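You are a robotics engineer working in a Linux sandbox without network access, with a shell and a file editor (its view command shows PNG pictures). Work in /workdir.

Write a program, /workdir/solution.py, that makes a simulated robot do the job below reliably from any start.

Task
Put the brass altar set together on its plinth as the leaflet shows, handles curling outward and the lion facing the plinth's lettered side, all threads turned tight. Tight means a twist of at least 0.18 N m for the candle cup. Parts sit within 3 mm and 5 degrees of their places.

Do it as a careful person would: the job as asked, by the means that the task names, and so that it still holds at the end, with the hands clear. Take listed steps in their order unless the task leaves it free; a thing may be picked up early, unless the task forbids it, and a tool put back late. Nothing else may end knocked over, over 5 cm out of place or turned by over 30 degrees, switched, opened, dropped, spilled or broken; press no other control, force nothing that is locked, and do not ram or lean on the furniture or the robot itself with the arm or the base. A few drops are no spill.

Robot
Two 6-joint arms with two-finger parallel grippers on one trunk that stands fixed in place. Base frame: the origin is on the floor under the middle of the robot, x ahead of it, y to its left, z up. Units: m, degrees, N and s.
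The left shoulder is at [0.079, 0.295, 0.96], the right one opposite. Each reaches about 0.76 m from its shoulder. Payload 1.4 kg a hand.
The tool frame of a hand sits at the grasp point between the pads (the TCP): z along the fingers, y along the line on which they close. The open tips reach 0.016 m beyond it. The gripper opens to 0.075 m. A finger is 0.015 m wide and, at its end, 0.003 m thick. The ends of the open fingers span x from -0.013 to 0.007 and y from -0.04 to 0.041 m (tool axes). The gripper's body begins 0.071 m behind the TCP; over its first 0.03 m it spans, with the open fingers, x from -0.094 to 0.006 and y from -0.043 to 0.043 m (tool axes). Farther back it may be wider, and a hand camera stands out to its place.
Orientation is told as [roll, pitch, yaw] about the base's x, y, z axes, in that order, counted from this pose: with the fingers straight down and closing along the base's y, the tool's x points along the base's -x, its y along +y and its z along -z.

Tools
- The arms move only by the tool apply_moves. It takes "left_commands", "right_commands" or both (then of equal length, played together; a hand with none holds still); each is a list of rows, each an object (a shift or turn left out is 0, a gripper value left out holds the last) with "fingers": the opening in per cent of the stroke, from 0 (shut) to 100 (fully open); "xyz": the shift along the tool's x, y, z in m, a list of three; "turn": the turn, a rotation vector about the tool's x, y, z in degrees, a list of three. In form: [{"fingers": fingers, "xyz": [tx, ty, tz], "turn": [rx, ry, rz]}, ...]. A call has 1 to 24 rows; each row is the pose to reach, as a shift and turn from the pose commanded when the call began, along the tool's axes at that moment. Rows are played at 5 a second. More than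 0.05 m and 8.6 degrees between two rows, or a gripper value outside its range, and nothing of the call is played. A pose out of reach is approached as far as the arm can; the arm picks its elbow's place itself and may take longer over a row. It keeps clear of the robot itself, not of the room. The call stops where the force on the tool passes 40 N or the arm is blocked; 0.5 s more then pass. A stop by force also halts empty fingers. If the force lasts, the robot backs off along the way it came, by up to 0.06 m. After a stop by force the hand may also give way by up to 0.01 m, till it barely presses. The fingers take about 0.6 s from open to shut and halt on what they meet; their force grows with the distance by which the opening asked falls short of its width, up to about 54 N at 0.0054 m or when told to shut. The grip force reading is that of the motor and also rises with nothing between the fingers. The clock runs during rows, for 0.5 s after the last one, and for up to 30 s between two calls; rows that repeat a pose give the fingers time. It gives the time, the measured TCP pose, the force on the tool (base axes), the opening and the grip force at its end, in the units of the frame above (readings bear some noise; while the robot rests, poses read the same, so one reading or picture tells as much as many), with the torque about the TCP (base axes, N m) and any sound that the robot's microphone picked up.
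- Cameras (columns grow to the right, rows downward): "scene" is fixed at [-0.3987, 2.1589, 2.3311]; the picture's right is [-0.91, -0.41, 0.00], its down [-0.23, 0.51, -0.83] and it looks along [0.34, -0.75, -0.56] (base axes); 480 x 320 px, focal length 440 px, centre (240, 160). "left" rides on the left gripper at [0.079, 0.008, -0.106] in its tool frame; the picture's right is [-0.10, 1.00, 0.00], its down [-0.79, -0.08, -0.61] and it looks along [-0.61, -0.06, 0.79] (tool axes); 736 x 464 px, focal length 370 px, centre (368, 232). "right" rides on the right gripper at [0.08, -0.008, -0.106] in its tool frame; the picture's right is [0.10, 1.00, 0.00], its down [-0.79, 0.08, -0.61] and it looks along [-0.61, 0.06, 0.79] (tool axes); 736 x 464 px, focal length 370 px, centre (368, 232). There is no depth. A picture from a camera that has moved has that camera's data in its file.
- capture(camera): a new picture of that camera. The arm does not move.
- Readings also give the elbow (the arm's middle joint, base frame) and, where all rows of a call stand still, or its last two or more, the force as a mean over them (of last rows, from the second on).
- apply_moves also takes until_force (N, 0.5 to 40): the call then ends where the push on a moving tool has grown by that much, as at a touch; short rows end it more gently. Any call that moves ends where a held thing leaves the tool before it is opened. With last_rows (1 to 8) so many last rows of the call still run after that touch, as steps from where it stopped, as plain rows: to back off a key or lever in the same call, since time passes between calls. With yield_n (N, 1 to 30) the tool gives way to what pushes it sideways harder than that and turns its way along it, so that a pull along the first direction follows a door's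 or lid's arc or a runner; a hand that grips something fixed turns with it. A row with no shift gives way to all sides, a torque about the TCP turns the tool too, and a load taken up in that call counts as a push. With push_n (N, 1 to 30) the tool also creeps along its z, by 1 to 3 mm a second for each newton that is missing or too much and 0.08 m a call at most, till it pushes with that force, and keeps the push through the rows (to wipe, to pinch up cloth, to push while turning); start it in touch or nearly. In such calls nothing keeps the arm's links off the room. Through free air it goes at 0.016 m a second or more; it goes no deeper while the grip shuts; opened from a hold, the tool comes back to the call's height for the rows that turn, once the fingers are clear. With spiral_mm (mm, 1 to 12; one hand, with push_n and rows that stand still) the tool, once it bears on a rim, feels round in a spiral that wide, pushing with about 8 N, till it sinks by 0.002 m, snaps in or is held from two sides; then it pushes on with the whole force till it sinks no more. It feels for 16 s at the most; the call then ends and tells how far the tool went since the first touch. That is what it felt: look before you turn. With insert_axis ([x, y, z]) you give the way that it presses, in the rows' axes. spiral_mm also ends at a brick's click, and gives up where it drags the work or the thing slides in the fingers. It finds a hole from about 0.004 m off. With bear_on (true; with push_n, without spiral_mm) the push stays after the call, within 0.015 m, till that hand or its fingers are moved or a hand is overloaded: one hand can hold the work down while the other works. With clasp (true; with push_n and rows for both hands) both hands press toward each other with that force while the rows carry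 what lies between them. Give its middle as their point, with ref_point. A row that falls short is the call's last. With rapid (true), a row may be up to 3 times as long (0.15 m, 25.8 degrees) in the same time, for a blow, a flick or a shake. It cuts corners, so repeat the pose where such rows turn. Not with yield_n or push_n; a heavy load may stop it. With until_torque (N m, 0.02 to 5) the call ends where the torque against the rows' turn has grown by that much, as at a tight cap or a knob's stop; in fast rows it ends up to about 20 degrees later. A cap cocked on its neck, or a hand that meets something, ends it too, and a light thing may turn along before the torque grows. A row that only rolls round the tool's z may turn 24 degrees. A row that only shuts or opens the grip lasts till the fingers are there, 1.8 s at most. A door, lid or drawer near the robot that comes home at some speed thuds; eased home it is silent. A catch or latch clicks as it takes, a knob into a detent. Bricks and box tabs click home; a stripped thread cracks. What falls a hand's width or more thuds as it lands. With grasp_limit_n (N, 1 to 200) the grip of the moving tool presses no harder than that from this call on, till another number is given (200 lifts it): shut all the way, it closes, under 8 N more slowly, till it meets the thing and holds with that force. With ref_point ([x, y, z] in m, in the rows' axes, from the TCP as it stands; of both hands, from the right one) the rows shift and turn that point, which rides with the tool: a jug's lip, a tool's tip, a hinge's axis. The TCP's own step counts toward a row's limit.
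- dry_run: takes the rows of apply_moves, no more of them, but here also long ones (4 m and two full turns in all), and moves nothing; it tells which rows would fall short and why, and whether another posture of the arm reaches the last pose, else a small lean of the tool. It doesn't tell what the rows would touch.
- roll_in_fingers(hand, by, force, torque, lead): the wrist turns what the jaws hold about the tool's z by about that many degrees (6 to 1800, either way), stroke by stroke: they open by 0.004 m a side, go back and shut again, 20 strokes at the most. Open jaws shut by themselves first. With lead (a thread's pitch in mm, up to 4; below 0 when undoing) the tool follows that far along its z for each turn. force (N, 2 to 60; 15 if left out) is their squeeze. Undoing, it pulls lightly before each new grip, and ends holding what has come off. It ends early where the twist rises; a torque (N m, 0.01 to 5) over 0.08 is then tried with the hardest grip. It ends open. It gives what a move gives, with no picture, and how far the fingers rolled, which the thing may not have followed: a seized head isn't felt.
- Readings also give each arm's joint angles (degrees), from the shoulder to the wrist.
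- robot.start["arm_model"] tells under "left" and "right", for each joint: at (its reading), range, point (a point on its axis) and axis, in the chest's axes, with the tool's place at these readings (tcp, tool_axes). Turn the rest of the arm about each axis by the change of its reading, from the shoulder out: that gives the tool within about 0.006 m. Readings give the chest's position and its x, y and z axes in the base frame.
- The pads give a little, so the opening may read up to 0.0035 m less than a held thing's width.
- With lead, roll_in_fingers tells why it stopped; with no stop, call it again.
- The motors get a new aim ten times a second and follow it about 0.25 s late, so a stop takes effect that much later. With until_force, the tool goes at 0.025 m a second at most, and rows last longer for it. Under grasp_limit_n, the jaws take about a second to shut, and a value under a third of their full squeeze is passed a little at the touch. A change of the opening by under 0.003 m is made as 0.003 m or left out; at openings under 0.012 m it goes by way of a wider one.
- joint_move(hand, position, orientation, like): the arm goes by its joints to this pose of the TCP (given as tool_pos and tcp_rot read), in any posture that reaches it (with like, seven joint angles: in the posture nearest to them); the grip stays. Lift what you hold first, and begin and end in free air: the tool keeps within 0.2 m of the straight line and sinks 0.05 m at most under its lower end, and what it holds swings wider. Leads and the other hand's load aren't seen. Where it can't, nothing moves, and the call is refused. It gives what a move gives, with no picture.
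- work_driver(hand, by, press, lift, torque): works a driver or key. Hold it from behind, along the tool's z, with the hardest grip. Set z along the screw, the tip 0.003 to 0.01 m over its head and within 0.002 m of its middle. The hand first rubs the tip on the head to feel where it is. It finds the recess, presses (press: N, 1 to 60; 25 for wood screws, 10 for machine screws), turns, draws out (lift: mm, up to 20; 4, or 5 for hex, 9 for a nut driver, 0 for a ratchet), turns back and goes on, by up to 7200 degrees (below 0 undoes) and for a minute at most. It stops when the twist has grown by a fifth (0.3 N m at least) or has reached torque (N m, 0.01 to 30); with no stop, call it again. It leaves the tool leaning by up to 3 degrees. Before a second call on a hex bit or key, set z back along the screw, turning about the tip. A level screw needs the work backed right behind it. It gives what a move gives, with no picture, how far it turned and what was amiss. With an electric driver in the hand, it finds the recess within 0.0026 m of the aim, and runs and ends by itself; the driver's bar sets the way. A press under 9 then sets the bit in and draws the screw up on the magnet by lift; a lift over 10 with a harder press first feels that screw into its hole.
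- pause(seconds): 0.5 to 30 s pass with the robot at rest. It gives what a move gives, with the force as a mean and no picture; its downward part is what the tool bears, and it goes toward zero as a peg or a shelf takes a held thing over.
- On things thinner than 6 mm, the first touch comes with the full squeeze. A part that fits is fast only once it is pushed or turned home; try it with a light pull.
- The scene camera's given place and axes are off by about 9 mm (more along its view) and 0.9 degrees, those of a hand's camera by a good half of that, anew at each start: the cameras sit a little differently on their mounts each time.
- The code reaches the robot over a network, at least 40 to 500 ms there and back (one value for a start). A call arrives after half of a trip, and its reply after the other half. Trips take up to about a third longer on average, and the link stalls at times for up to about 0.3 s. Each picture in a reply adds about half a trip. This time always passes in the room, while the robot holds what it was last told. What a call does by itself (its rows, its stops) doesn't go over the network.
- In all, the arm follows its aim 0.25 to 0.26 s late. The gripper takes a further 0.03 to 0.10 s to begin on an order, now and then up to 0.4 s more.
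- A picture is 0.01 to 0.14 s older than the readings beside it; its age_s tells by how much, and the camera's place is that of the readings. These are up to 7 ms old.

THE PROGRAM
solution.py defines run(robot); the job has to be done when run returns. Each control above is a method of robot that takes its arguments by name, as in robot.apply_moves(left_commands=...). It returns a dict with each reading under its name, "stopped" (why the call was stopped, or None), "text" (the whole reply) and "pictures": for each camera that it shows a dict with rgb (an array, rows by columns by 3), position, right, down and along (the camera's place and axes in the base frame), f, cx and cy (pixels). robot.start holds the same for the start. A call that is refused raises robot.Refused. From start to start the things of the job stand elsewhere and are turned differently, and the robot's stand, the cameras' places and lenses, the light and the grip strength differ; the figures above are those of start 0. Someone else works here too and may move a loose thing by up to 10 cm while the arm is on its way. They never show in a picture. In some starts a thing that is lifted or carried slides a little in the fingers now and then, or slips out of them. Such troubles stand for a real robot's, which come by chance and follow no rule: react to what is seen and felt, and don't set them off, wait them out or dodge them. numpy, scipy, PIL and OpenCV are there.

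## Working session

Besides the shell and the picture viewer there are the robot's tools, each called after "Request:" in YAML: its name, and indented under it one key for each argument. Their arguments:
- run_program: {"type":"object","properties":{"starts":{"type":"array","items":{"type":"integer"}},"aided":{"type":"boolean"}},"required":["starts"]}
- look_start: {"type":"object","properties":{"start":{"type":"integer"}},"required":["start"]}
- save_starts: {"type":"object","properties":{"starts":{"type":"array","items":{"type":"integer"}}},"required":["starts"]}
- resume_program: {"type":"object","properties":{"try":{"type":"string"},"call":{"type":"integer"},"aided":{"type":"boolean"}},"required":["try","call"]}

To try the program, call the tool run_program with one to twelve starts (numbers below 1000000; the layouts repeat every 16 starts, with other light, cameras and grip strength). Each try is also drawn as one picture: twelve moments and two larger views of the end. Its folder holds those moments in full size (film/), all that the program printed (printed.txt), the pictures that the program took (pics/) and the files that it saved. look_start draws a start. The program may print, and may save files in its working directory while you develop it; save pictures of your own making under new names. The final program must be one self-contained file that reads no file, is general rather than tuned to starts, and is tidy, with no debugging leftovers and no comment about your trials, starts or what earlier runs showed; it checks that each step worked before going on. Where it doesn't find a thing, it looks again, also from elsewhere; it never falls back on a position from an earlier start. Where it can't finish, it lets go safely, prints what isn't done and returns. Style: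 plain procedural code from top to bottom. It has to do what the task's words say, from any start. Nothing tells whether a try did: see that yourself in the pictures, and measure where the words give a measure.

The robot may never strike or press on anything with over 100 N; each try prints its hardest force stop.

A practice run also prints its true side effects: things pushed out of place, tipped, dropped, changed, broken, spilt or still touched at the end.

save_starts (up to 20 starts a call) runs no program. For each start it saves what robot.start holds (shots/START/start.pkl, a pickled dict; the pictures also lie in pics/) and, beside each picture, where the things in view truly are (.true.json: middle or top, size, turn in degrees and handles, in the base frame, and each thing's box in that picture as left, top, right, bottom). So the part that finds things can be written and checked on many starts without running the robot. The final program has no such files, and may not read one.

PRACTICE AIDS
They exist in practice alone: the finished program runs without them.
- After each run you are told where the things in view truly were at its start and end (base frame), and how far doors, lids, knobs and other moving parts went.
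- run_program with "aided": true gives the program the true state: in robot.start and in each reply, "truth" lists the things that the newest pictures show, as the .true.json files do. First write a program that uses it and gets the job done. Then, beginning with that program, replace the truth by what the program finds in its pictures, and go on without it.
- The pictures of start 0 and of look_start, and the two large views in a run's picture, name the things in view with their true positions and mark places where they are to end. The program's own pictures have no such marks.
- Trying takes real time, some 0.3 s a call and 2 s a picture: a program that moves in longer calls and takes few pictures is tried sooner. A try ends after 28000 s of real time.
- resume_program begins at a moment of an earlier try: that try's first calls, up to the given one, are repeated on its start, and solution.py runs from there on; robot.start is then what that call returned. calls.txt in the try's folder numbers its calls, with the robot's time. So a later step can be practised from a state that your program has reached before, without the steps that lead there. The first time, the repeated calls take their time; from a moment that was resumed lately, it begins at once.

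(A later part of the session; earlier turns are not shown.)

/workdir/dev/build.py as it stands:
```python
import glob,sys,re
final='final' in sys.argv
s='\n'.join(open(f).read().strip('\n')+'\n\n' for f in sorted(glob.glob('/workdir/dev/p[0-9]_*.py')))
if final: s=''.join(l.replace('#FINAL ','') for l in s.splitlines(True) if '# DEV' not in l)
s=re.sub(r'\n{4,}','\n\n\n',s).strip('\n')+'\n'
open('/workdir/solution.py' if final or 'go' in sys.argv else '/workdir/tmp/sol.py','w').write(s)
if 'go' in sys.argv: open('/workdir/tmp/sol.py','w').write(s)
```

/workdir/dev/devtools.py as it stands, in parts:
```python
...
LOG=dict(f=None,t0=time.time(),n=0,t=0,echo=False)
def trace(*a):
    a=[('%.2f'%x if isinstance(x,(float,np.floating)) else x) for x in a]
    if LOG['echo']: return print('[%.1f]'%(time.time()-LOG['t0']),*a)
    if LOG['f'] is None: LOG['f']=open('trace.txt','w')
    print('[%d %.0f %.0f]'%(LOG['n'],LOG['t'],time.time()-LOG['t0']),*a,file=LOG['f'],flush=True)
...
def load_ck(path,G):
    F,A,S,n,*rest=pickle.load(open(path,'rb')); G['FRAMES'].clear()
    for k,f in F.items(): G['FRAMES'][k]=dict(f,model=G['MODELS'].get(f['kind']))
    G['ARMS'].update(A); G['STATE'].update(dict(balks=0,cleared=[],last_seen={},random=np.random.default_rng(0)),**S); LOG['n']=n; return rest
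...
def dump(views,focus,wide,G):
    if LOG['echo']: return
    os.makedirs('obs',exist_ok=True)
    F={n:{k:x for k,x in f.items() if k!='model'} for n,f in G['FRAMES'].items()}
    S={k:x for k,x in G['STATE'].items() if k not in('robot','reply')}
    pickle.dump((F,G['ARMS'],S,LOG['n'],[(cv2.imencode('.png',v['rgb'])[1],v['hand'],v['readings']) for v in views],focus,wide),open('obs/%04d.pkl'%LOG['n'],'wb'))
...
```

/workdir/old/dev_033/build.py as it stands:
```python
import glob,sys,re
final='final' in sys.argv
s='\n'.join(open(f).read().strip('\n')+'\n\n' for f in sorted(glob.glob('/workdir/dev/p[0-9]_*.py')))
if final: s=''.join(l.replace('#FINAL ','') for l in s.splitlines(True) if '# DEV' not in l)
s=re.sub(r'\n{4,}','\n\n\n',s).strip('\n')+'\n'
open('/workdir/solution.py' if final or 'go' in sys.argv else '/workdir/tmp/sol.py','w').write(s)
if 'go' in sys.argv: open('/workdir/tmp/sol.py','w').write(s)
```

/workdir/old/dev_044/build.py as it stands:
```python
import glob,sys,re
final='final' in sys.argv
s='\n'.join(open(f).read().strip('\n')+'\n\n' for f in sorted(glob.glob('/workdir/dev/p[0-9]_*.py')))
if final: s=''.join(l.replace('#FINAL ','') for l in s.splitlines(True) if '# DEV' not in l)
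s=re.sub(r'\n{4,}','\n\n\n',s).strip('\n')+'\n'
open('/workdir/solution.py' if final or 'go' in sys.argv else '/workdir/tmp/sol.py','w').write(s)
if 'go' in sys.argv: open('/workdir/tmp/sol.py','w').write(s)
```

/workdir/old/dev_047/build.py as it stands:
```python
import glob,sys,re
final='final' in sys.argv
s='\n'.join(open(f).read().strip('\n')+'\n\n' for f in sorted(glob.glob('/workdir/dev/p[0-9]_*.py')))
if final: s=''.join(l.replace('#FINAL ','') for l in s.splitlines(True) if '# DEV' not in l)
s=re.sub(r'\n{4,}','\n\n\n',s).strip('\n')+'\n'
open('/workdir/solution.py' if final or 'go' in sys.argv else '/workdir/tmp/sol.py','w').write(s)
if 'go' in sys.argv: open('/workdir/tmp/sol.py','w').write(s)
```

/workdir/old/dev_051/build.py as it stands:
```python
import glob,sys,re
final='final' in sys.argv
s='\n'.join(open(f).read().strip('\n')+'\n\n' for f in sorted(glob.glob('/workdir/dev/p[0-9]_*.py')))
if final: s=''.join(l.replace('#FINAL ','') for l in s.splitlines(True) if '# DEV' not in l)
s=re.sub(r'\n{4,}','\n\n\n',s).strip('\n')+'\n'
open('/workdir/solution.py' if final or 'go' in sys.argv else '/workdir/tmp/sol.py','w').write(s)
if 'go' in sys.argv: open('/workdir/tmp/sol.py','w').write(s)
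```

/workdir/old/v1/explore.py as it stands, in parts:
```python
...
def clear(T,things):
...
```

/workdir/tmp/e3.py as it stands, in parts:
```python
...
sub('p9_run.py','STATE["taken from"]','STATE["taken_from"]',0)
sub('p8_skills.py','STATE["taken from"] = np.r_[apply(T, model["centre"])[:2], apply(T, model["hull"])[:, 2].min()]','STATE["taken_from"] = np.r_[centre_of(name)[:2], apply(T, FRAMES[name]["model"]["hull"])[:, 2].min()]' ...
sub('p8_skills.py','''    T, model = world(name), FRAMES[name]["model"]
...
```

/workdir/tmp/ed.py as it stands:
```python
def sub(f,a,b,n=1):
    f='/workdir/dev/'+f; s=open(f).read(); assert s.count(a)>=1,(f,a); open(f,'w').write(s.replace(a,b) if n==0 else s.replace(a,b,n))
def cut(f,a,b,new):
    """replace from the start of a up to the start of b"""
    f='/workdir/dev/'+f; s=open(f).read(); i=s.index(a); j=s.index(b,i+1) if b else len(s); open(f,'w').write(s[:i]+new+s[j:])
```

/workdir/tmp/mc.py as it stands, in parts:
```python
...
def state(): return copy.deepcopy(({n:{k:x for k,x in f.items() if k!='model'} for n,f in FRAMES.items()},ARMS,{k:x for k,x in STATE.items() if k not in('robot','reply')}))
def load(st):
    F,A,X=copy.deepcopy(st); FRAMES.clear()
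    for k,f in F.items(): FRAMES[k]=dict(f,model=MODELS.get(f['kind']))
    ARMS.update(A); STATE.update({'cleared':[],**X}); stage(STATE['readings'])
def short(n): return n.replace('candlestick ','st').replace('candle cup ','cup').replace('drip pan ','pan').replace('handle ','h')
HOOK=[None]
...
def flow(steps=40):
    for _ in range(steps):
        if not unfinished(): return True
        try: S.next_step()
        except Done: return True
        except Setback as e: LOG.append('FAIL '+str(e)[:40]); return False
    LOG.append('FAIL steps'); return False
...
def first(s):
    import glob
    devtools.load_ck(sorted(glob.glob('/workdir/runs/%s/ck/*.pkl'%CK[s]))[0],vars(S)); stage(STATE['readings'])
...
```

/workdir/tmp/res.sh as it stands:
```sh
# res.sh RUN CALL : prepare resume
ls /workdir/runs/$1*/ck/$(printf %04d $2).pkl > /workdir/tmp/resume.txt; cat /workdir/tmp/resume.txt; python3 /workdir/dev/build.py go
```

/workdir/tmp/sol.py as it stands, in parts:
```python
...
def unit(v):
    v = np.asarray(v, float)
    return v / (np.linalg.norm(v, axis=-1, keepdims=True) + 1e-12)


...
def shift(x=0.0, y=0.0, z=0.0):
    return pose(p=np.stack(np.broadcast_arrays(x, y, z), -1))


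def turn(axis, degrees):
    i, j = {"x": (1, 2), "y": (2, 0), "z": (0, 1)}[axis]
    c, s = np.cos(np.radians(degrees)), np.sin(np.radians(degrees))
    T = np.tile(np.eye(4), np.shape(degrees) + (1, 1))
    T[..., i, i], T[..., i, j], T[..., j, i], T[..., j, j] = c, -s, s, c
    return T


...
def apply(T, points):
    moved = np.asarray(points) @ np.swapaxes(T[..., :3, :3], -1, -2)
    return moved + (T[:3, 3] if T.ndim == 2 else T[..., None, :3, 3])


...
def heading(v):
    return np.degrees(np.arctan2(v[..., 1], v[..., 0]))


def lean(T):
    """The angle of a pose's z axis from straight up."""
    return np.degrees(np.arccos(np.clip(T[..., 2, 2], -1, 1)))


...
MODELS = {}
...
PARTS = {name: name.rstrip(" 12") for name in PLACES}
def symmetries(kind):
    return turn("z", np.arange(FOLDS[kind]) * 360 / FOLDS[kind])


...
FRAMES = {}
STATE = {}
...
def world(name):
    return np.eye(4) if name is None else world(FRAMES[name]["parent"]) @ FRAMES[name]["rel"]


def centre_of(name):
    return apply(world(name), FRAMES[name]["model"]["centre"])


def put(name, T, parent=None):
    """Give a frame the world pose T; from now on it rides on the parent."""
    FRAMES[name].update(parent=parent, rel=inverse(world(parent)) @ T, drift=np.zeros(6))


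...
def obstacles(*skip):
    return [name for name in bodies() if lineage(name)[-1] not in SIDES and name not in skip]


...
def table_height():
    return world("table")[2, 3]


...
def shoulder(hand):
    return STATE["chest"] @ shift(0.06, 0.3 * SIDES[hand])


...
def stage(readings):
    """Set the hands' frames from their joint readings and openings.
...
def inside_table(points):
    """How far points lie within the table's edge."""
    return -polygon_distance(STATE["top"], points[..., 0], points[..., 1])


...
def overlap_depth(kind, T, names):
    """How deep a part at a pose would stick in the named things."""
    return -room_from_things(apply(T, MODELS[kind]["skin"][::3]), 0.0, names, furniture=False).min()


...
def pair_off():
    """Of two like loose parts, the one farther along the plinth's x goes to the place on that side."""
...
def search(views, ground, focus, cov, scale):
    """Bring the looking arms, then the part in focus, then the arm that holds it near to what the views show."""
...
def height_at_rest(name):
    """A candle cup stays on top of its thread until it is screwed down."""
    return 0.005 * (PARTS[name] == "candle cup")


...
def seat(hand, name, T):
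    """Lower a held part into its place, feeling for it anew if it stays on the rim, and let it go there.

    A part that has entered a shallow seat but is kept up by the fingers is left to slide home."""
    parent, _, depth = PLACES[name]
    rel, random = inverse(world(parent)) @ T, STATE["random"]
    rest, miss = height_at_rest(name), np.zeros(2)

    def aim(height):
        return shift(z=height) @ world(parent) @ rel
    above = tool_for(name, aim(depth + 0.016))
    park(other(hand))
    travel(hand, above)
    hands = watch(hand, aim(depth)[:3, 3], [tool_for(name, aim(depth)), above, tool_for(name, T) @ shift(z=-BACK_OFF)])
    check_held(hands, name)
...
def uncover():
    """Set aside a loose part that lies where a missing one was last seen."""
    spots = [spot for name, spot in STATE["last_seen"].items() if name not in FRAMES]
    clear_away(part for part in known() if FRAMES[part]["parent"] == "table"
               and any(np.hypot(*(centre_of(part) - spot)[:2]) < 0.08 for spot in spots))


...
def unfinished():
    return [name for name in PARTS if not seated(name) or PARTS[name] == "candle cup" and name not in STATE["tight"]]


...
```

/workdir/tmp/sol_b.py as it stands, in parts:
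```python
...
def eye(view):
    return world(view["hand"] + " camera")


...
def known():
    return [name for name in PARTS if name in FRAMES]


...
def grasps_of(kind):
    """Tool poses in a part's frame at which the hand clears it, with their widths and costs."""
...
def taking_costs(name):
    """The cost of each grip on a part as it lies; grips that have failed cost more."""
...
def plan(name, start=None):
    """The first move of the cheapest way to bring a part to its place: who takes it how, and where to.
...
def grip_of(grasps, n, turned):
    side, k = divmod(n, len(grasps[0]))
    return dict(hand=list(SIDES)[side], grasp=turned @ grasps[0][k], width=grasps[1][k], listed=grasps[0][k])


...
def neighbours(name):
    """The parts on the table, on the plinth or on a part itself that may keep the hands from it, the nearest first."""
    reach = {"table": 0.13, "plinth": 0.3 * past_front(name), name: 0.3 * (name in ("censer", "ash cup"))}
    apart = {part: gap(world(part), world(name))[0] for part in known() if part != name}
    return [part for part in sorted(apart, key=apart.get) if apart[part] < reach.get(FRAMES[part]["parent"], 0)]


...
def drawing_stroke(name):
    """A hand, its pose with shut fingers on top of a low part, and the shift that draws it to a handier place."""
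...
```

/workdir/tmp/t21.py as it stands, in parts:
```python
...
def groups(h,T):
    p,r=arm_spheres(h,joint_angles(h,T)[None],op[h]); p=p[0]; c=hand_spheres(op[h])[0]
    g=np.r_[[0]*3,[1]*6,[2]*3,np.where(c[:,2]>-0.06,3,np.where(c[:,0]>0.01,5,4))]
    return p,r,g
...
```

Request:
resume_program:
  try: "051_start79"
  call: 171

```text
start 79: the program ran to its end; ended at 665 s after 154 calls; force stops 0; side effects: none; picture: runs/054_start79/film.png
truly, at the start (base frame, m): wooden plinth middle [0.499, 0.133, 0.757], turned -90.0 degrees; brass censer middle [0.691, 0.412, 0.788], turned -91.0 degrees; copper ash cup middle [0.359, 0.339, 0.763], turned 4.0 degrees; lion lid middle [0.53, 0.493, 0.771], turned 65.0 degrees; curled handle middle [0.468, -0.093, 0.747], turned 64.0 degrees; brass candlestick middle [0.536, -0.212, 0.806], turned 149.0 degrees; drip pan middle [0.396, -0.194, 0.748], turned 18.0 degrees; curled handle middle [0.609, 0.164, 0.747], turned 0.0 degrees; brass candlestick middle [0.495, -0.316, 0.806], turned 14.0 degrees; drip pan middle [0.353, 0.016, 0.748], turned 112.0 degrees; candle cup middle [0.602, 0.035, 0.755], turned 99.0 degrees; candle cup middle [0.381, -0.088, 0.755], turned 77.0 degrees
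truly, at the end (base frame, m): wooden plinth middle [0.499, 0.133, 0.757], turned -90.0 degrees; brass censer middle [0.691, 0.412, 0.788], turned -91.0 degrees; copper ash cup middle [0.359, 0.339, 0.763], turned 4.0 degrees; lion lid middle [0.53, 0.493, 0.771], turned 65.0 degrees; curled handle middle [0.468, -0.093, 0.747], turned 64.0 degrees; brass candlestick middle [0.536, -0.212, 0.806], turned 149.0 degrees; drip pan middle [0.396, -0.194, 0.748], turned 18.0 degrees; curled handle middle [0.438, 0.425, 0.756], turned 140.0 degrees; brass candlestick middle [0.495, -0.316, 0.806], turned 14.0 degrees; drip pan middle [0.353, 0.016, 0.748], turned 112.0 degrees; candle cup middle [0.366, 0.51, 0.755], turned -129.0 degrees; candle cup middle [0.381, -0.088, 0.755], turned 77.0 degrees
Setback: the handle 2 is not where it should be
Not done: censer, ash cup, handle 1, handle 2, lid, candlestick 1, candlestick 2, drip pan 1, drip pan 2, candle cup 1, candle cup 2
```

```bash
cd /workdir; grep -E "MOVE|SETB|PLACED|DRAW|CLEAR|forget|confirm|closed|review|try " runs/054*/trace.txt | cut -c1-130 | head -30; bash tmp/res.sh 051_start76 207; sed -n 206,208p runs/051_start76/calls.txt
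```

```text
[171 0 391] MOVE handle 2 left table 4.65 8.00 9.87 9.87
[176 368 413] SETBACK the handle 2 is not where it should be
[205 416 486] review 14 censer 0.90/790 ash cup 0.98/397 handle 1 0.95/640 handle 2 0.43/549 lid 0.90/362 candlestick 1 0.94/1091 
[205 416 486]   confirm handle 2 0.57 544
[205 416 486] forget handle 2
[205 416 486]   confirm handle 2 0.08 158
[205 416 487]   try handle 0.75 93.68 [0.57 0.23] 0.97 512 0.82
[205 416 487]   try handle 0.71 89.80 [ 0.95 -0.69] 0.18 116 0.13
[205 416 488]   try handle 0.68 89.80 [ 0.89 -0.7 ] 0.20 105 0.17
[205 416 488]   try handle 0.68 89.80 [ 0.89 -0.69] 0.19 105 0.14
[205 416 488]   try handle 0.67 89.80 [ 0.94 -0.68] 0.19 102 0.12
[205 416 488]   try handle 0.63 77.17 [0.57 0.13] 0.60 400 0.55
[205 416 489]   try handle 0.61 93.68 [0.55 0.24] 0.30 638 0.26
[205 416 489]   try handle 0.58 93.68 [0.55 0.2 ] 0.30 656 0.27
[205 416 489]   try handle 0.55 89.80 [0.59 0.15] 0.25 549 0.24
[205 416 493] DRAW handle 2 left 25.00 [-1.36 35.97  0.  ] [573.63 183.15 751.21]
[256 514 624] review 14 censer 0.95/643 ash cup 0.98/302 handle 1 0.94/372 handle 2 0.17/569 lid 0.88/333 candlestick 1 0.93/1120 
[256 514 624]   confirm handle 2 0.97 486
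[256 514 625] MOVE handle 2 left table 5.33 14.00 6.32 6.32
[269 548 663] closed 13.40 14.00 54.70
[291 580 756] MOVE candle cup 2 left table 1.43 29.50 37.38 35.92
[302 627 811] closed 28.30 29.50 55.60
/workdir/runs/051_start76/ck/0207.pkl
206 362.4 s capture
207 364.9 s apply_moves
208 366.1 s apply_moves
```

Request:
resume_program:
  try: "051_start76"
  call: 207

```text
start 76: the program ran to its end; ended at 700 s after 222 calls; force stops 0; side effects: none; picture: runs/055_start76/film.png
truly, at the start (base frame, m): wooden plinth middle [0.466, 0.085, 0.757], turned -90.0 degrees; brass censer middle [0.553, 0.438, 0.788], turned 51.0 degrees; copper ash cup middle [0.354, 0.301, 0.763], turned -13.0 degrees; lion lid middle [0.612, 0.31, 0.771], turned 89.0 degrees; curled handle middle [0.27, 0.301, 0.747], turned 2.0 degrees; brass candlestick middle [0.578, -0.273, 0.806], turned -6.0 degrees; drip pan middle [0.33, -0.191, 0.748], turned -48.0 degrees; curled handle middle [0.336, 0.43, 0.747], turned 46.0 degrees; brass candlestick middle [0.318, -0.288, 0.806], turned 174.0 degrees; drip pan middle [0.583, -0.157, 0.748], turned 83.0 degrees; candle cup middle [0.613, 0.153, 0.755], turned -95.0 degrees; candle cup middle [0.331, -0.044, 0.755], turned -79.0 degrees
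truly, at the end (base frame, m): wooden plinth middle [0.466, 0.085, 0.757], turned -90.0 degrees; brass censer middle [0.467, 0.084, 0.815], turned -90.0 degrees; copper ash cup middle [0.467, 0.085, 0.853], turned -80.0 degrees; lion lid middle [0.612, 0.31, 0.771], turned 89.0 degrees; curled handle middle [0.462, -0.28, 0.756], turned 52.0 degrees; brass candlestick middle [0.578, -0.273, 0.806], turned -6.0 degrees; drip pan middle [0.33, -0.191, 0.748], turned -48.0 degrees; curled handle middle [0.336, 0.43, 0.747], turned 46.0 degrees; brass candlestick middle [0.318, -0.288, 0.806], turned 174.0 degrees; drip pan middle [0.583, -0.157, 0.748], turned 83.0 degrees; candle cup middle [0.613, 0.153, 0.755], turned -95.0 degrees; candle cup middle [0.331, -0.044, 0.755], turned -79.0 degrees
Setback: the handle 1 cannot be found
Setback: the handle 1 is not where it should be
Not done: handle 1, handle 2, lid, candlestick 1, candlestick 2, drip pan 1, drip pan 2, candle cup 1, candle cup 2
```

```bash
cd /workdir; grep -E "MOVE|SETB|PLACED|DRAW|CLEAR|forget|confirm|closed|review|try " runs/055*/trace.txt | cut -c1-130 | awk '!/try/ || $(NF-2)>0.45' | head -50
```

```text
[239 403 527] review 14 censer 0.84/1086 ash cup 0.06/516 handle 1 0.40/375 handle 2 0.95/245 lid 0.93/610 candlestick 1 0.96/720 
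[239 403 528]   confirm ash cup 0.11 518
[239 403 528] forget ash cup
[239 403 528]   confirm ash cup 0.93 207
[239 403 528] forget ash cup
[239 403 528]   confirm handle 1 0.41 372
[239 403 528] forget handle 1
[239 403 529]   confirm handle 1 0.08 300
[239 403 530]   try ash cup 0.90 0.00 [0.26 0.26] 0.47 402 0.38
[239 403 530]   try ash cup 0.84 180.00 [0.26 0.26] 0.56 371 0.41
[239 403 535]   try handle 0.51 93.68 [0.26 0.36] 0.48 157 0.44
[239 403 535] SETBACK the handle 1 cannot be found
[269 453 625] review 14 censer 0.78/978 ash cup 0.43/177 handle 2 0.96/341 lid 0.94/755 candlestick 1 0.95/449 candlestick 2 0.96/
[269 453 625]   confirm ash cup 0.76 179
[269 453 625]   confirm handle 1 0.23 214
[269 453 626]   try handle 0.50 93.68 [0.26 0.36] 0.53 55 0.46
[269 453 629] MOVE ash cup left other hand 1.80 58.00 4.16 72.15
[280 486 674] closed 57.00 58.00 55.00
[294 508 725] closed 56.60 58.00 55.20
[298 512 735] MOVE ash cup right place 0.03 58.00 73.82 35.35
[335 560 829] PLACED ash cup
[335 560 831] MOVE handle 1 right table 2.05 15.00 43.68 43.68
[340 575 851] SETBACK the handle 1 is not where it should be
[371 613 923] review 14 censer 0.75/794 ash cup 0.98/171 handle 1 0.24/468 handle 2 0.95/417 lid 0.94/430 candlestick 1 0.97/658 c
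[371 613 923]   confirm handle 1 0.33 476
[371 613 923] forget handle 1
[371 613 923]   confirm handle 1 0.39 132
[371 613 924]   try handle 0.77 89.80 [0.27 0.34] 0.95 539 0.88
[371 613 924]   try handle 0.75 89.80 [ 0.9  -0.69] 0.47 33 0.29
[371 613 926] MOVE handle 1 left other hand 2.03 8.00 1.19 46.23
[382 642 961] closed 7.40 8.00 54.90
[396 662 1007] closed 13.60 14.00 54.70
```

```bash
cd /workdir; rm tmp/exp_on; python3 dev/build.py; cat > tmp/t52.py <<'E'
import sys; sys.path.insert(0,'tmp')
from mc import *
devtools.load_ck('runs/055_start76/ck/0269.pkl',vars(S)); stage(STATE['readings']); del FRAMES['handle 1']; print(STATE['last_seen']); S.uncover(); print(LOG, centre_of('ash cup'), lean(world('ash cup')))
E
python3 tmp/t52.py; python3 - <<'E'
import glob,re
for part in ('lid','ash cup','censer'):
  print(part)
  for f in sorted(glob.glob('/workdir/runs/051_*/trace.txt')):
    L=open(f).read().split('\n')
    for i,l in enumerate(L):
        if l.endswith('PLACED '+part):
            j=max(k for k in range(i) if 'seated?' in L[k]); low=[L[k] for k in range(j-12,j) if ' lower ' in L[k]][-3:]
            g=lambda s:re.search(r'lower (\[.*?\]) (\S+)',s).groups()
            print(f.split('/')[3][-2:],' '.join('%s %s'%g(x) for x in low[-2:]),'| seen',re.search(r'\? (\[.*?\])',L[j]).group(1),'| rel',re.search(r'(\[[^\[]*\]) \S+$',L[i+1]).group(1))
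E
```

```text
{'ash cup': array([0.39, 0.29, 0.84]), 'handle 1': array([0.27, 0.29, 0.75])}
['ash cup:L4.2>t'] [0.45 0.35 0.76] 180.0
lid
68 [0.56 0.04 1.68] -0.28 [0.85 0.65 0.38] 0.42 | seen [ 0.75 -0.01  0.6 ] | rel [ 0.41 -0.06 -0.28]
69 [-0.18  1.03  1.28] -0.18 [ 0.31  0.43 -0.12] 0.42 | seen [-0.2   0.54  1.51] | rel [-0.35 -0.19 -0.18]
70 [ 0.54 -0.46  3.05] -0.16 [ 0.82 -0.43 -0.14] -1.35 | seen [ 0.54 -0.58 -0.32] | rel [ 0.5  -0.61 -0.52]
71 [0.72 0.05 1.19] 2.04 [ 0.94 -0.39 -0.36] 2.49 | seen [ 1.04  0.12 -0.36] | rel [ 0.95  0.15 -0.68]
72 [-0.39 -0.71  2.3 ] 4.54 [-0.42 -0.18  2.22] 4.42 | seen [ 0.86 -0.32  3.9 ] | rel [ 0.24 -0.51 -0.36]
73 [ 0.71 -0.56  3.39] 0.74 [-0.09 -0.93  0.4 ] -0.24 | seen [ 0.8  -1.41  0.56] | rel [ 0.69 -0.48 -0.52]
74 [-0.05 -0.14  4.76] 1.78 [0.1  0.49 0.69] -0.29 | seen [ 0.08 -0.25 -0.09] | rel [-0.08 -0.14 -0.21]
76 [-0.3  -0.28  2.08] 2.80 [-0.33  0.28 -0.43] 1.99 | seen [1.01 0.31 0.08] | rel [ 0.65  0.52 -0.38]
77 [0.48 0.05 1.01] 0.71 [ 0.22 -0.52  0.31] 2.01 | seen [ 0.59 -0.31 -0.38] | rel [ 0.58 -0.14 -0.35]
79 [-0.43  0.31  1.82] 0.25 [-0.24  0.02 -0.58] -0.15 | seen [ 0.13 -1.03  0.05] | rel [ 0.3  -0.59 -0.34]
80 [1.12 0.4  4.02] 1.54 [ 1.21  0.17 -0.02] -0.50 | seen [ 0.79  0.16 -0.34] | rel [ 0.53  0.29 -0.65]
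83 [ 0.49 -0.65  2.41] 2.07 [-0.41 -0.33  0.2 ] 1.86 | seen [ 0.55  0.48 -0.41] | rel [ 0.41  0.51 -0.47]
ash cup
68 [0.01 0.58 2.53] 2.09 [ 0.01  0.43 -0.69] 0.87 | seen [ 0.1  -0.88  0.62] | rel [-0.25 -0.75 -0.04]
69 [0.1  0.08 3.3 ] 3.00 [ 0.58  0.36 -0.5 ] 0.70 | seen [-0.11  0.32  0.12] | rel [-0.28  0.72  0.07]
70 [0.24 0.13 1.99] 1.80 [ 0.73  0.04 -0.92] 0.90 | seen [ 0.46 -0.68  0.11] | rel [ 0.24 -0.54  0.08]
71 [ 0.13 -0.26  1.42] 1.00 [ 0.11 -0.23 -0.87] 0.71 | seen [0.86 0.   0.24] | rel [0.34 0.08 0.06]
72 [0.5  1.2  1.85] -0.62 [0.72 0.35 0.55] 0.08 | seen [-0.53 -0.68  1.51] | rel [-0.55 -0.59  0.51]
73 [-0.24  0.19  1.03] -0.02 [-0.35  0.16 -0.15] 0.80 | seen [0.47 0.27 0.26] | rel [ 0.31  0.41 -0.1 ]
74 [-0.04 -0.16  1.13] -0.71 [ 0.25 -0.65 -0.19] -0.02 | seen [ 0.77 -0.33 -0.1 ] | rel [ 0.4  -0.38 -0.28]
76 [-0.4   0.23  2.16] 1.83 [-0.36  0.19  0.45] 2.12 | seen [0.84 0.5  1.22] | rel [ 0.46  0.37 -0.13]
77 [ 0.28 -0.08  2.73] 1.15 [ 0.22 -0.25  0.88] 1.30 | seen [1.05 0.32 0.38] | rel [ 0.61  0.47 -0.06]
79 [0.37 0.15 1.46] 0.52 [ 0.43  0.07 -0.94] 0.12 | seen [ 0.22 -0.09 -0.07] | rel [ 0.29  0.16 -0.2 ]
80 [ 0.28 -0.8   1.88] -0.64 [0.27 0.07 0.68] 0.16 | seen [0.58 0.59 0.45] | rel [0.04 0.81 0.07]
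83 [-0.71 -0.21  1.02] 1.37 [-0.64 -0.46 -0.84] 1.52 | seen [ 0.57 -0.69 -0.01] | rel [ 0.31 -0.53 -0.01]
censer
68 [ 0.79 -0.46  1.89] 0.15 [ 0.48 -0.25  0.79] 1.05 | seen [-1.52  0.2   0.09] | rel [-0.91  0.51 -0.01]
69 [0.3  0.21 1.82] 0.10 [0.39 0.31 0.22] 0.50 | seen [0.4  0.   0.84] | rel [ 0.39  0.15 -0.36]
70 [ 0.76 -0.3   2.29] 1.05 [ 0.74 -0.2   0.19] 0.95 | seen [-0.25 -0.91  1.04] | rel [-0.2  -0.29 -0.78]
71 [0.98 0.82 1.73] 2.06 [3.01 0.8  0.56] 2.88 | seen [0.85 0.53 0.12] | rel [ 0.42 -0.08 -0.46]
72 [ 0.32 -0.03  3.45] 0.66 [1.01 0.25 0.65] -0.14 | seen [0.2  0.26 0.22] | rel [ 0.25 -0.01 -0.24]
73 [-0.08  0.01  1.36] -1.09 [-0.08  0.41  0.46] 0.01 | seen [-1.01  0.06 -0.47] | rel [-0.55  0.54 -0.44]
74 [-0.13  0.04  8.7 ] 4.70 [-0.23  0.04  8.5 ] 6.50 | seen [-2.37 -5.1   1.01] | rel [-0.04 -0.56  0.2 ]
76 [-0.76  0.4   3.31] 1.10 [-1.21  0.26 -0.05] -0.26 | seen [ 0.77 -0.94 -0.1 ] | rel [ 0.7  -0.62 -0.14]
77 [ 0.4  -0.4   2.11] 1.50 [ 0.37 -0.47 -0.41] 0.98 | seen [ 1.11  0.18 -0.5 ] | rel [ 0.9   0.28 -0.72]
79 [-0.59 -0.24  2.47] -0.76 [ 0.44 -0.37  0.45] -0.77 | seen [0.21 1.06 0.99] | rel [ 0.09 -0.54 -0.44]
80 [0.85 0.69 1.34] -0.49 [ 1.5   0.71 -0.38] -0.20 | seen [ 0.45  0.64 -0.42] | rel [ 0.59  0.65 -0.25]
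83 [-0.26 -1.22  1.46] 0.48 [ 0.34 -1.14 -0.44] 0.58 | seen [ 0.65  0.16 -0.72] | rel [ 0.55  0.49 -0.74]
```

```bash
cd /workdir; python3 - <<'E'
import glob,re,collections,numpy as np
D=collections.defaultdict(list)
for f in sorted(glob.glob('/workdir/runs/051_*/trace.txt')+glob.glob('/workdir/runs/048_*/trace.txt')):
    cur=None;first=False
    for l in open(f):
        m=re.search(r'MOVE (.*?)(?: \d)? (left|right) place',l)
        if m: cur=m.groups(); first=True
        m=re.search(r'seated\? \[(.*?)\]',l)
        if m and first: D[cur].append([float(x) for x in m.group(1).split()]); first=False
for k,v in sorted(D.items()):
    v=np.array(v); print(k,len(v),np.median(v,0).round(2),(v[:,2]>2.5).sum())
E
```

```text
('ash cup', 'left') 21 [ 0.46 -0.09  0.24] 0
('ash cup', 'right') 3 [0.82 0.34 1.22] 1
('candle cup', 'left') 28 [-0.13 -0.22 -0.28] 1
('candle cup', 'right') 18 [ 0.24 -0.12  0.12] 3
('candlestick', 'left') 13 [0.   0.23 1.16] 0
('candlestick', 'right') 33 [0.17 0.21 1.24] 14
('censer', 'left') 25 [0.27 0.2  0.09] 2
('drip pan', 'left') 26 [ 0.43  0.1  -0.48] 0
('drip pan', 'right') 20 [ 0.8   0.17 -0.06] 0
('handle', 'left') 23 [ 0.21 -0.19  1.11] 2
('handle', 'right') 23 [-0.19  0.19  0.73] 2
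('lid', 'left') 18 [0.52 0.06 0.24] 2
('lid', 'right') 5 [ 0.88 -0.24  0.1 ] 1
```

```bash
cd /workdir; python3 - <<'E'
import sys; sys.path.insert(0,'tmp')
from ed import *
sub('p8_skills.py','''    A part that has entered a shallow seat but is kept up by the fingers is left to slide home."""''','''    The soft arm strays outward as it sinks, so it aims a little short. A part that has entered a shallow seat but is
    kept up by the fingers is left to slide home."""''')
sub('p8_skills.py','rest, miss = height_at_rest(name), np.zeros(2)','rest, miss = height_at_rest(name), 0.0004 * unit((T - shoulder(hand))[:2, 3])')
E
python3 dev/build.py; cp tmp/sol.py tmp/sol_b.py
cat > tmp/t53.py <<'E'
# random new layouts, planning logic only
import sys; sys.path.insert(0,'tmp')
from mc import *
import mc
pool={n:[] for n in PARTS}
for s in range(16):
    first(s)
    for n in PARTS: pool[n].append(world(n).copy())
for t in range(int(sys.argv[1]),int(sys.argv[2])):
    rng=np.random.default_rng(t); first(t%16); STATE['tight']=set(); STATE['cleared']=[]
    fr={n:FRAMES.pop(n) for n in PARTS}
    put('plinth',shift(*rng.normal(0,0.012,2))@world('plinth')@turn('z',rng.normal(0,4)),'table')
    for n in PARTS:
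        k=PARTS[n]
        for _ in range(3000):
            W=pool[n if rng.uniform()<0.7 or n[-1] not in '12' else n[:-1]+'21'[n[-1]=='2']][rng.integers(16)]; c=apply(W,MODELS[k]['centre'])
            rest=max(MODELS[k]['rests'],key=lambda r:(symmetries(k)[:,:3,:3]@r[2,:3]@W[2,:3]).max())
            T=shift(*(c[:2]+rng.normal(0,0.015,2)),table_height())@turn('z',rng.uniform(0,360))@rest
            if overlap_depth(k,T,obstacles())<-0.022 and inside_table(apply(T,MODELS[k]['skin'])).min()>0.02: break
        else: print('no room',n)
        FRAMES[n]=fr[n]; put(n,T,'table')
    pair_off(); st=state(); LOG.clear(); t0=time.time(); HOOK[0]=None
    ok=flow(50); p=world('plinth')
    if not ok: pickle.dump((unfinished()[0],st),open('tmp/bad/r_%d.pkl'%t,'wb'))
    print(t,ok,round(time.time()-t0),p[:2,3].round(2),round(heading(p[:,0])),' '.join(LOG) if not ok else len(LOG),flush=True)
E
(SOL=tmp/sol_b.py timeout 560 python3 tmp/t53.py 0 30 > tmp/r0.txt 2>&1 & SOL=tmp/sol_b.py timeout 560 python3 tmp/t53.py 30 60 > tmp/r1.txt 2>&1; wait); cat tmp/r0.txt tmp/r1.txt | cut -c1-330
```

```text
0 True 22 [0.58 0.15] -86 14
1 True 22 [0.56 0.21] -89 15
2 True 33 [0.53 0.01] -92 16
3 True 12 [0.53 0.12] -88 14
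4 True 40 [0.51 0.11] -83 15
5 True 13 [0.52 0.08] -90 14
6 True 11 [0.57 0.17] -100 16
7 True 7 [0.63 0.07] -106 13
8 True 36 [0.42 0.19] -104 17
9 True 28 [0.47 0.07] -95 13
10 True 12 [0.49 0.14] -93 14
11 True 26 [0.48 0.2 ] -80 15
12 True 50 [0.47 0.1 ] -87 15
13 True 40 [0.58 0.08] -85 16
14 True 29 [0.51 0.19] -96 18
15 True 7 [0.48 0.12] -88 12
16 True 29 [0.57 0.16] -85 14
17 True 26 [0.57 0.2 ] -92 13
18 True 11 [0.53 0.01] -88 14
19 True 11 [0.5  0.16] -88 13
20 True 52 [0.51 0.12] -84 14
21 False 23 [0.54 0.12] -97 DRAW h1 censer:L0.0>p ash cup:L0.2>p FAIL the handle 1 cannot be brought to its pl
30 True 30 [0.53 0.21] -94 14
31 True 39 [0.5  0.14] -87 14
32 True 11 [0.59 0.16] -89 17
33 True 24 [0.56 0.19] -88 13
34 True 9 [0.53 0.01] -80 14
35 True 8 [0.49 0.16] -85 13
36 True 8 [0.5  0.11] -90 12
37 True 29 [0.54 0.09] -95 16
38 True 9 [0.57 0.15] -89 14
39 True 9 [0.63 0.07] -104 14
40 True 11 [0.42 0.2 ] -101 14
41 True 60 [0.47 0.07] -88 15
42 True 6 [0.51 0.14] -87 12
43 True 32 [0.48 0.19] -87 13
44 True 49 [0.49 0.09] -89 15
45 True 18 [0.55 0.11] -88 17
46 True 45 [0.5  0.21] -91 14
47 True 19 [0.49 0.14] -97 14
48 True 36 [0.57 0.17] -88 16
49 True 8 [0.56 0.22] -89 13
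50 True 35 [0.54 0.02] -88 15
51 True 7 [0.5  0.14] -90 12
52 True 50 [0.51 0.11] -90 16
```

```bash
cd /workdir; (SOL=tmp/sol_b.py timeout 570 python3 tmp/t53.py 60 100 > tmp/r1.txt 2>&1 &) ; cat > tmp/t54.py <<'E'
import sys; sys.path.insert(0,'tmp')
from mc import *
n,st=pickle.load(open(sys.argv[1],'rb')); load(st); n=sys.argv[2]; LOG.clear()
for p in known(): print(p,centre_of(p).round(3),round(lean(world(p))),round(heading(world(p)[:,2])),round(heading(world(p)[:,0])))
print('block',world('block')[:2,3] if 'block' in FRAMES else None, 'leaflet',world('leaflet')[:2,3])
tc=taking_costs(n).min(0); print('take',np.isfinite(tc).sum(),tc.min()); print('plan',plan(n)['cost'],plan(n,taking_costs(n))['cost'], 'draw',drawing_stroke(n)[::2], neighbours(n))
G=grasps_of(PARTS[n])
for k in np.nonzero(np.isfinite(tc))[0][:10]:
    g=grip_of(G,k,np.eye(4)); print(g['hand'],tc[k].round(2),g['width'],(g['grasp'][:3,3]*1e3).round(),g['grasp'][:3,2].round(2),180-lean(world(n)@g['grasp']))
E
SOL=tmp/sol_b.py python3 tmp/t54.py tmp/bad/r_21.pkl "handle 1"
```

```text
censer [0.53 0.44 0.79] 0 -108 40
ash cup [0.41 0.31 0.77] 0 -108 -118
handle 1 [0.65 0.12 0.75] 90 68 158
handle 2 [0.45 0.22 0.75] 90 108 -162
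lid [0.39 0.47 0.76] 0 -108 -42
candlestick 1 [ 0.58 -0.28  0.77] 0 -108 101
candlestick 2 [ 0.51 -0.21  0.77] 0 -108 63
drip pan 1 [ 0.42 -0.44  0.74] 0 -108 5
drip pan 2 [ 0.45 -0.33  0.74] 0 -108 -86
candle cup 1 [ 0.5  -0.11  0.75] 79 -129 -30
candle cup 2 [ 0.39 -0.07  0.75] 79 137 -124
block [0.4  0.14] leaflet [0.9  0.11]
take 0 inf
plan inf inf draw ('left', array([-0.02,  0.03,  0.  ])) []
```

```bash
cd /workdir && cat tmp/r1.txt | tail -50; ls dev old; wc -l dev/*.py; ls tmp/exp_on 2>/dev/null
```

```text
60 True 108 [0.46 0.08] -87 19
61 True 29 [0.55 0.11] -85 15
62 True 6 [0.49 0.18] -92 12
63 True 12 [0.51 0.16] -96 13
64 True 19 [0.57 0.15] -95 14
dev:
__pycache__
build.py
devtools.py
p0_dev.py
p1_geometry.py
p2_shapes.py
p3_frames.py
p4_vision.py
p5_motion.py
p6_scene.py
p7_plan.py
p8_skills.py
p9_run.py

old:
dev_019
dev_032
dev_033
dev_044
dev_047
dev_051
p3_vision.py
v1
     7 dev/build.py
    56 dev/devtools.py
     3 dev/p0_dev.py
   228 dev/p1_geometry.py
   159 dev/p2_shapes.py
   212 dev/p3_frames.py
   242 dev/p4_vision.py
   219 dev/p5_motion.py
   328 dev/p6_scene.py
   416 dev/p7_plan.py
   383 dev/p8_skills.py
   246 dev/p9_run.py
  2499 total
```

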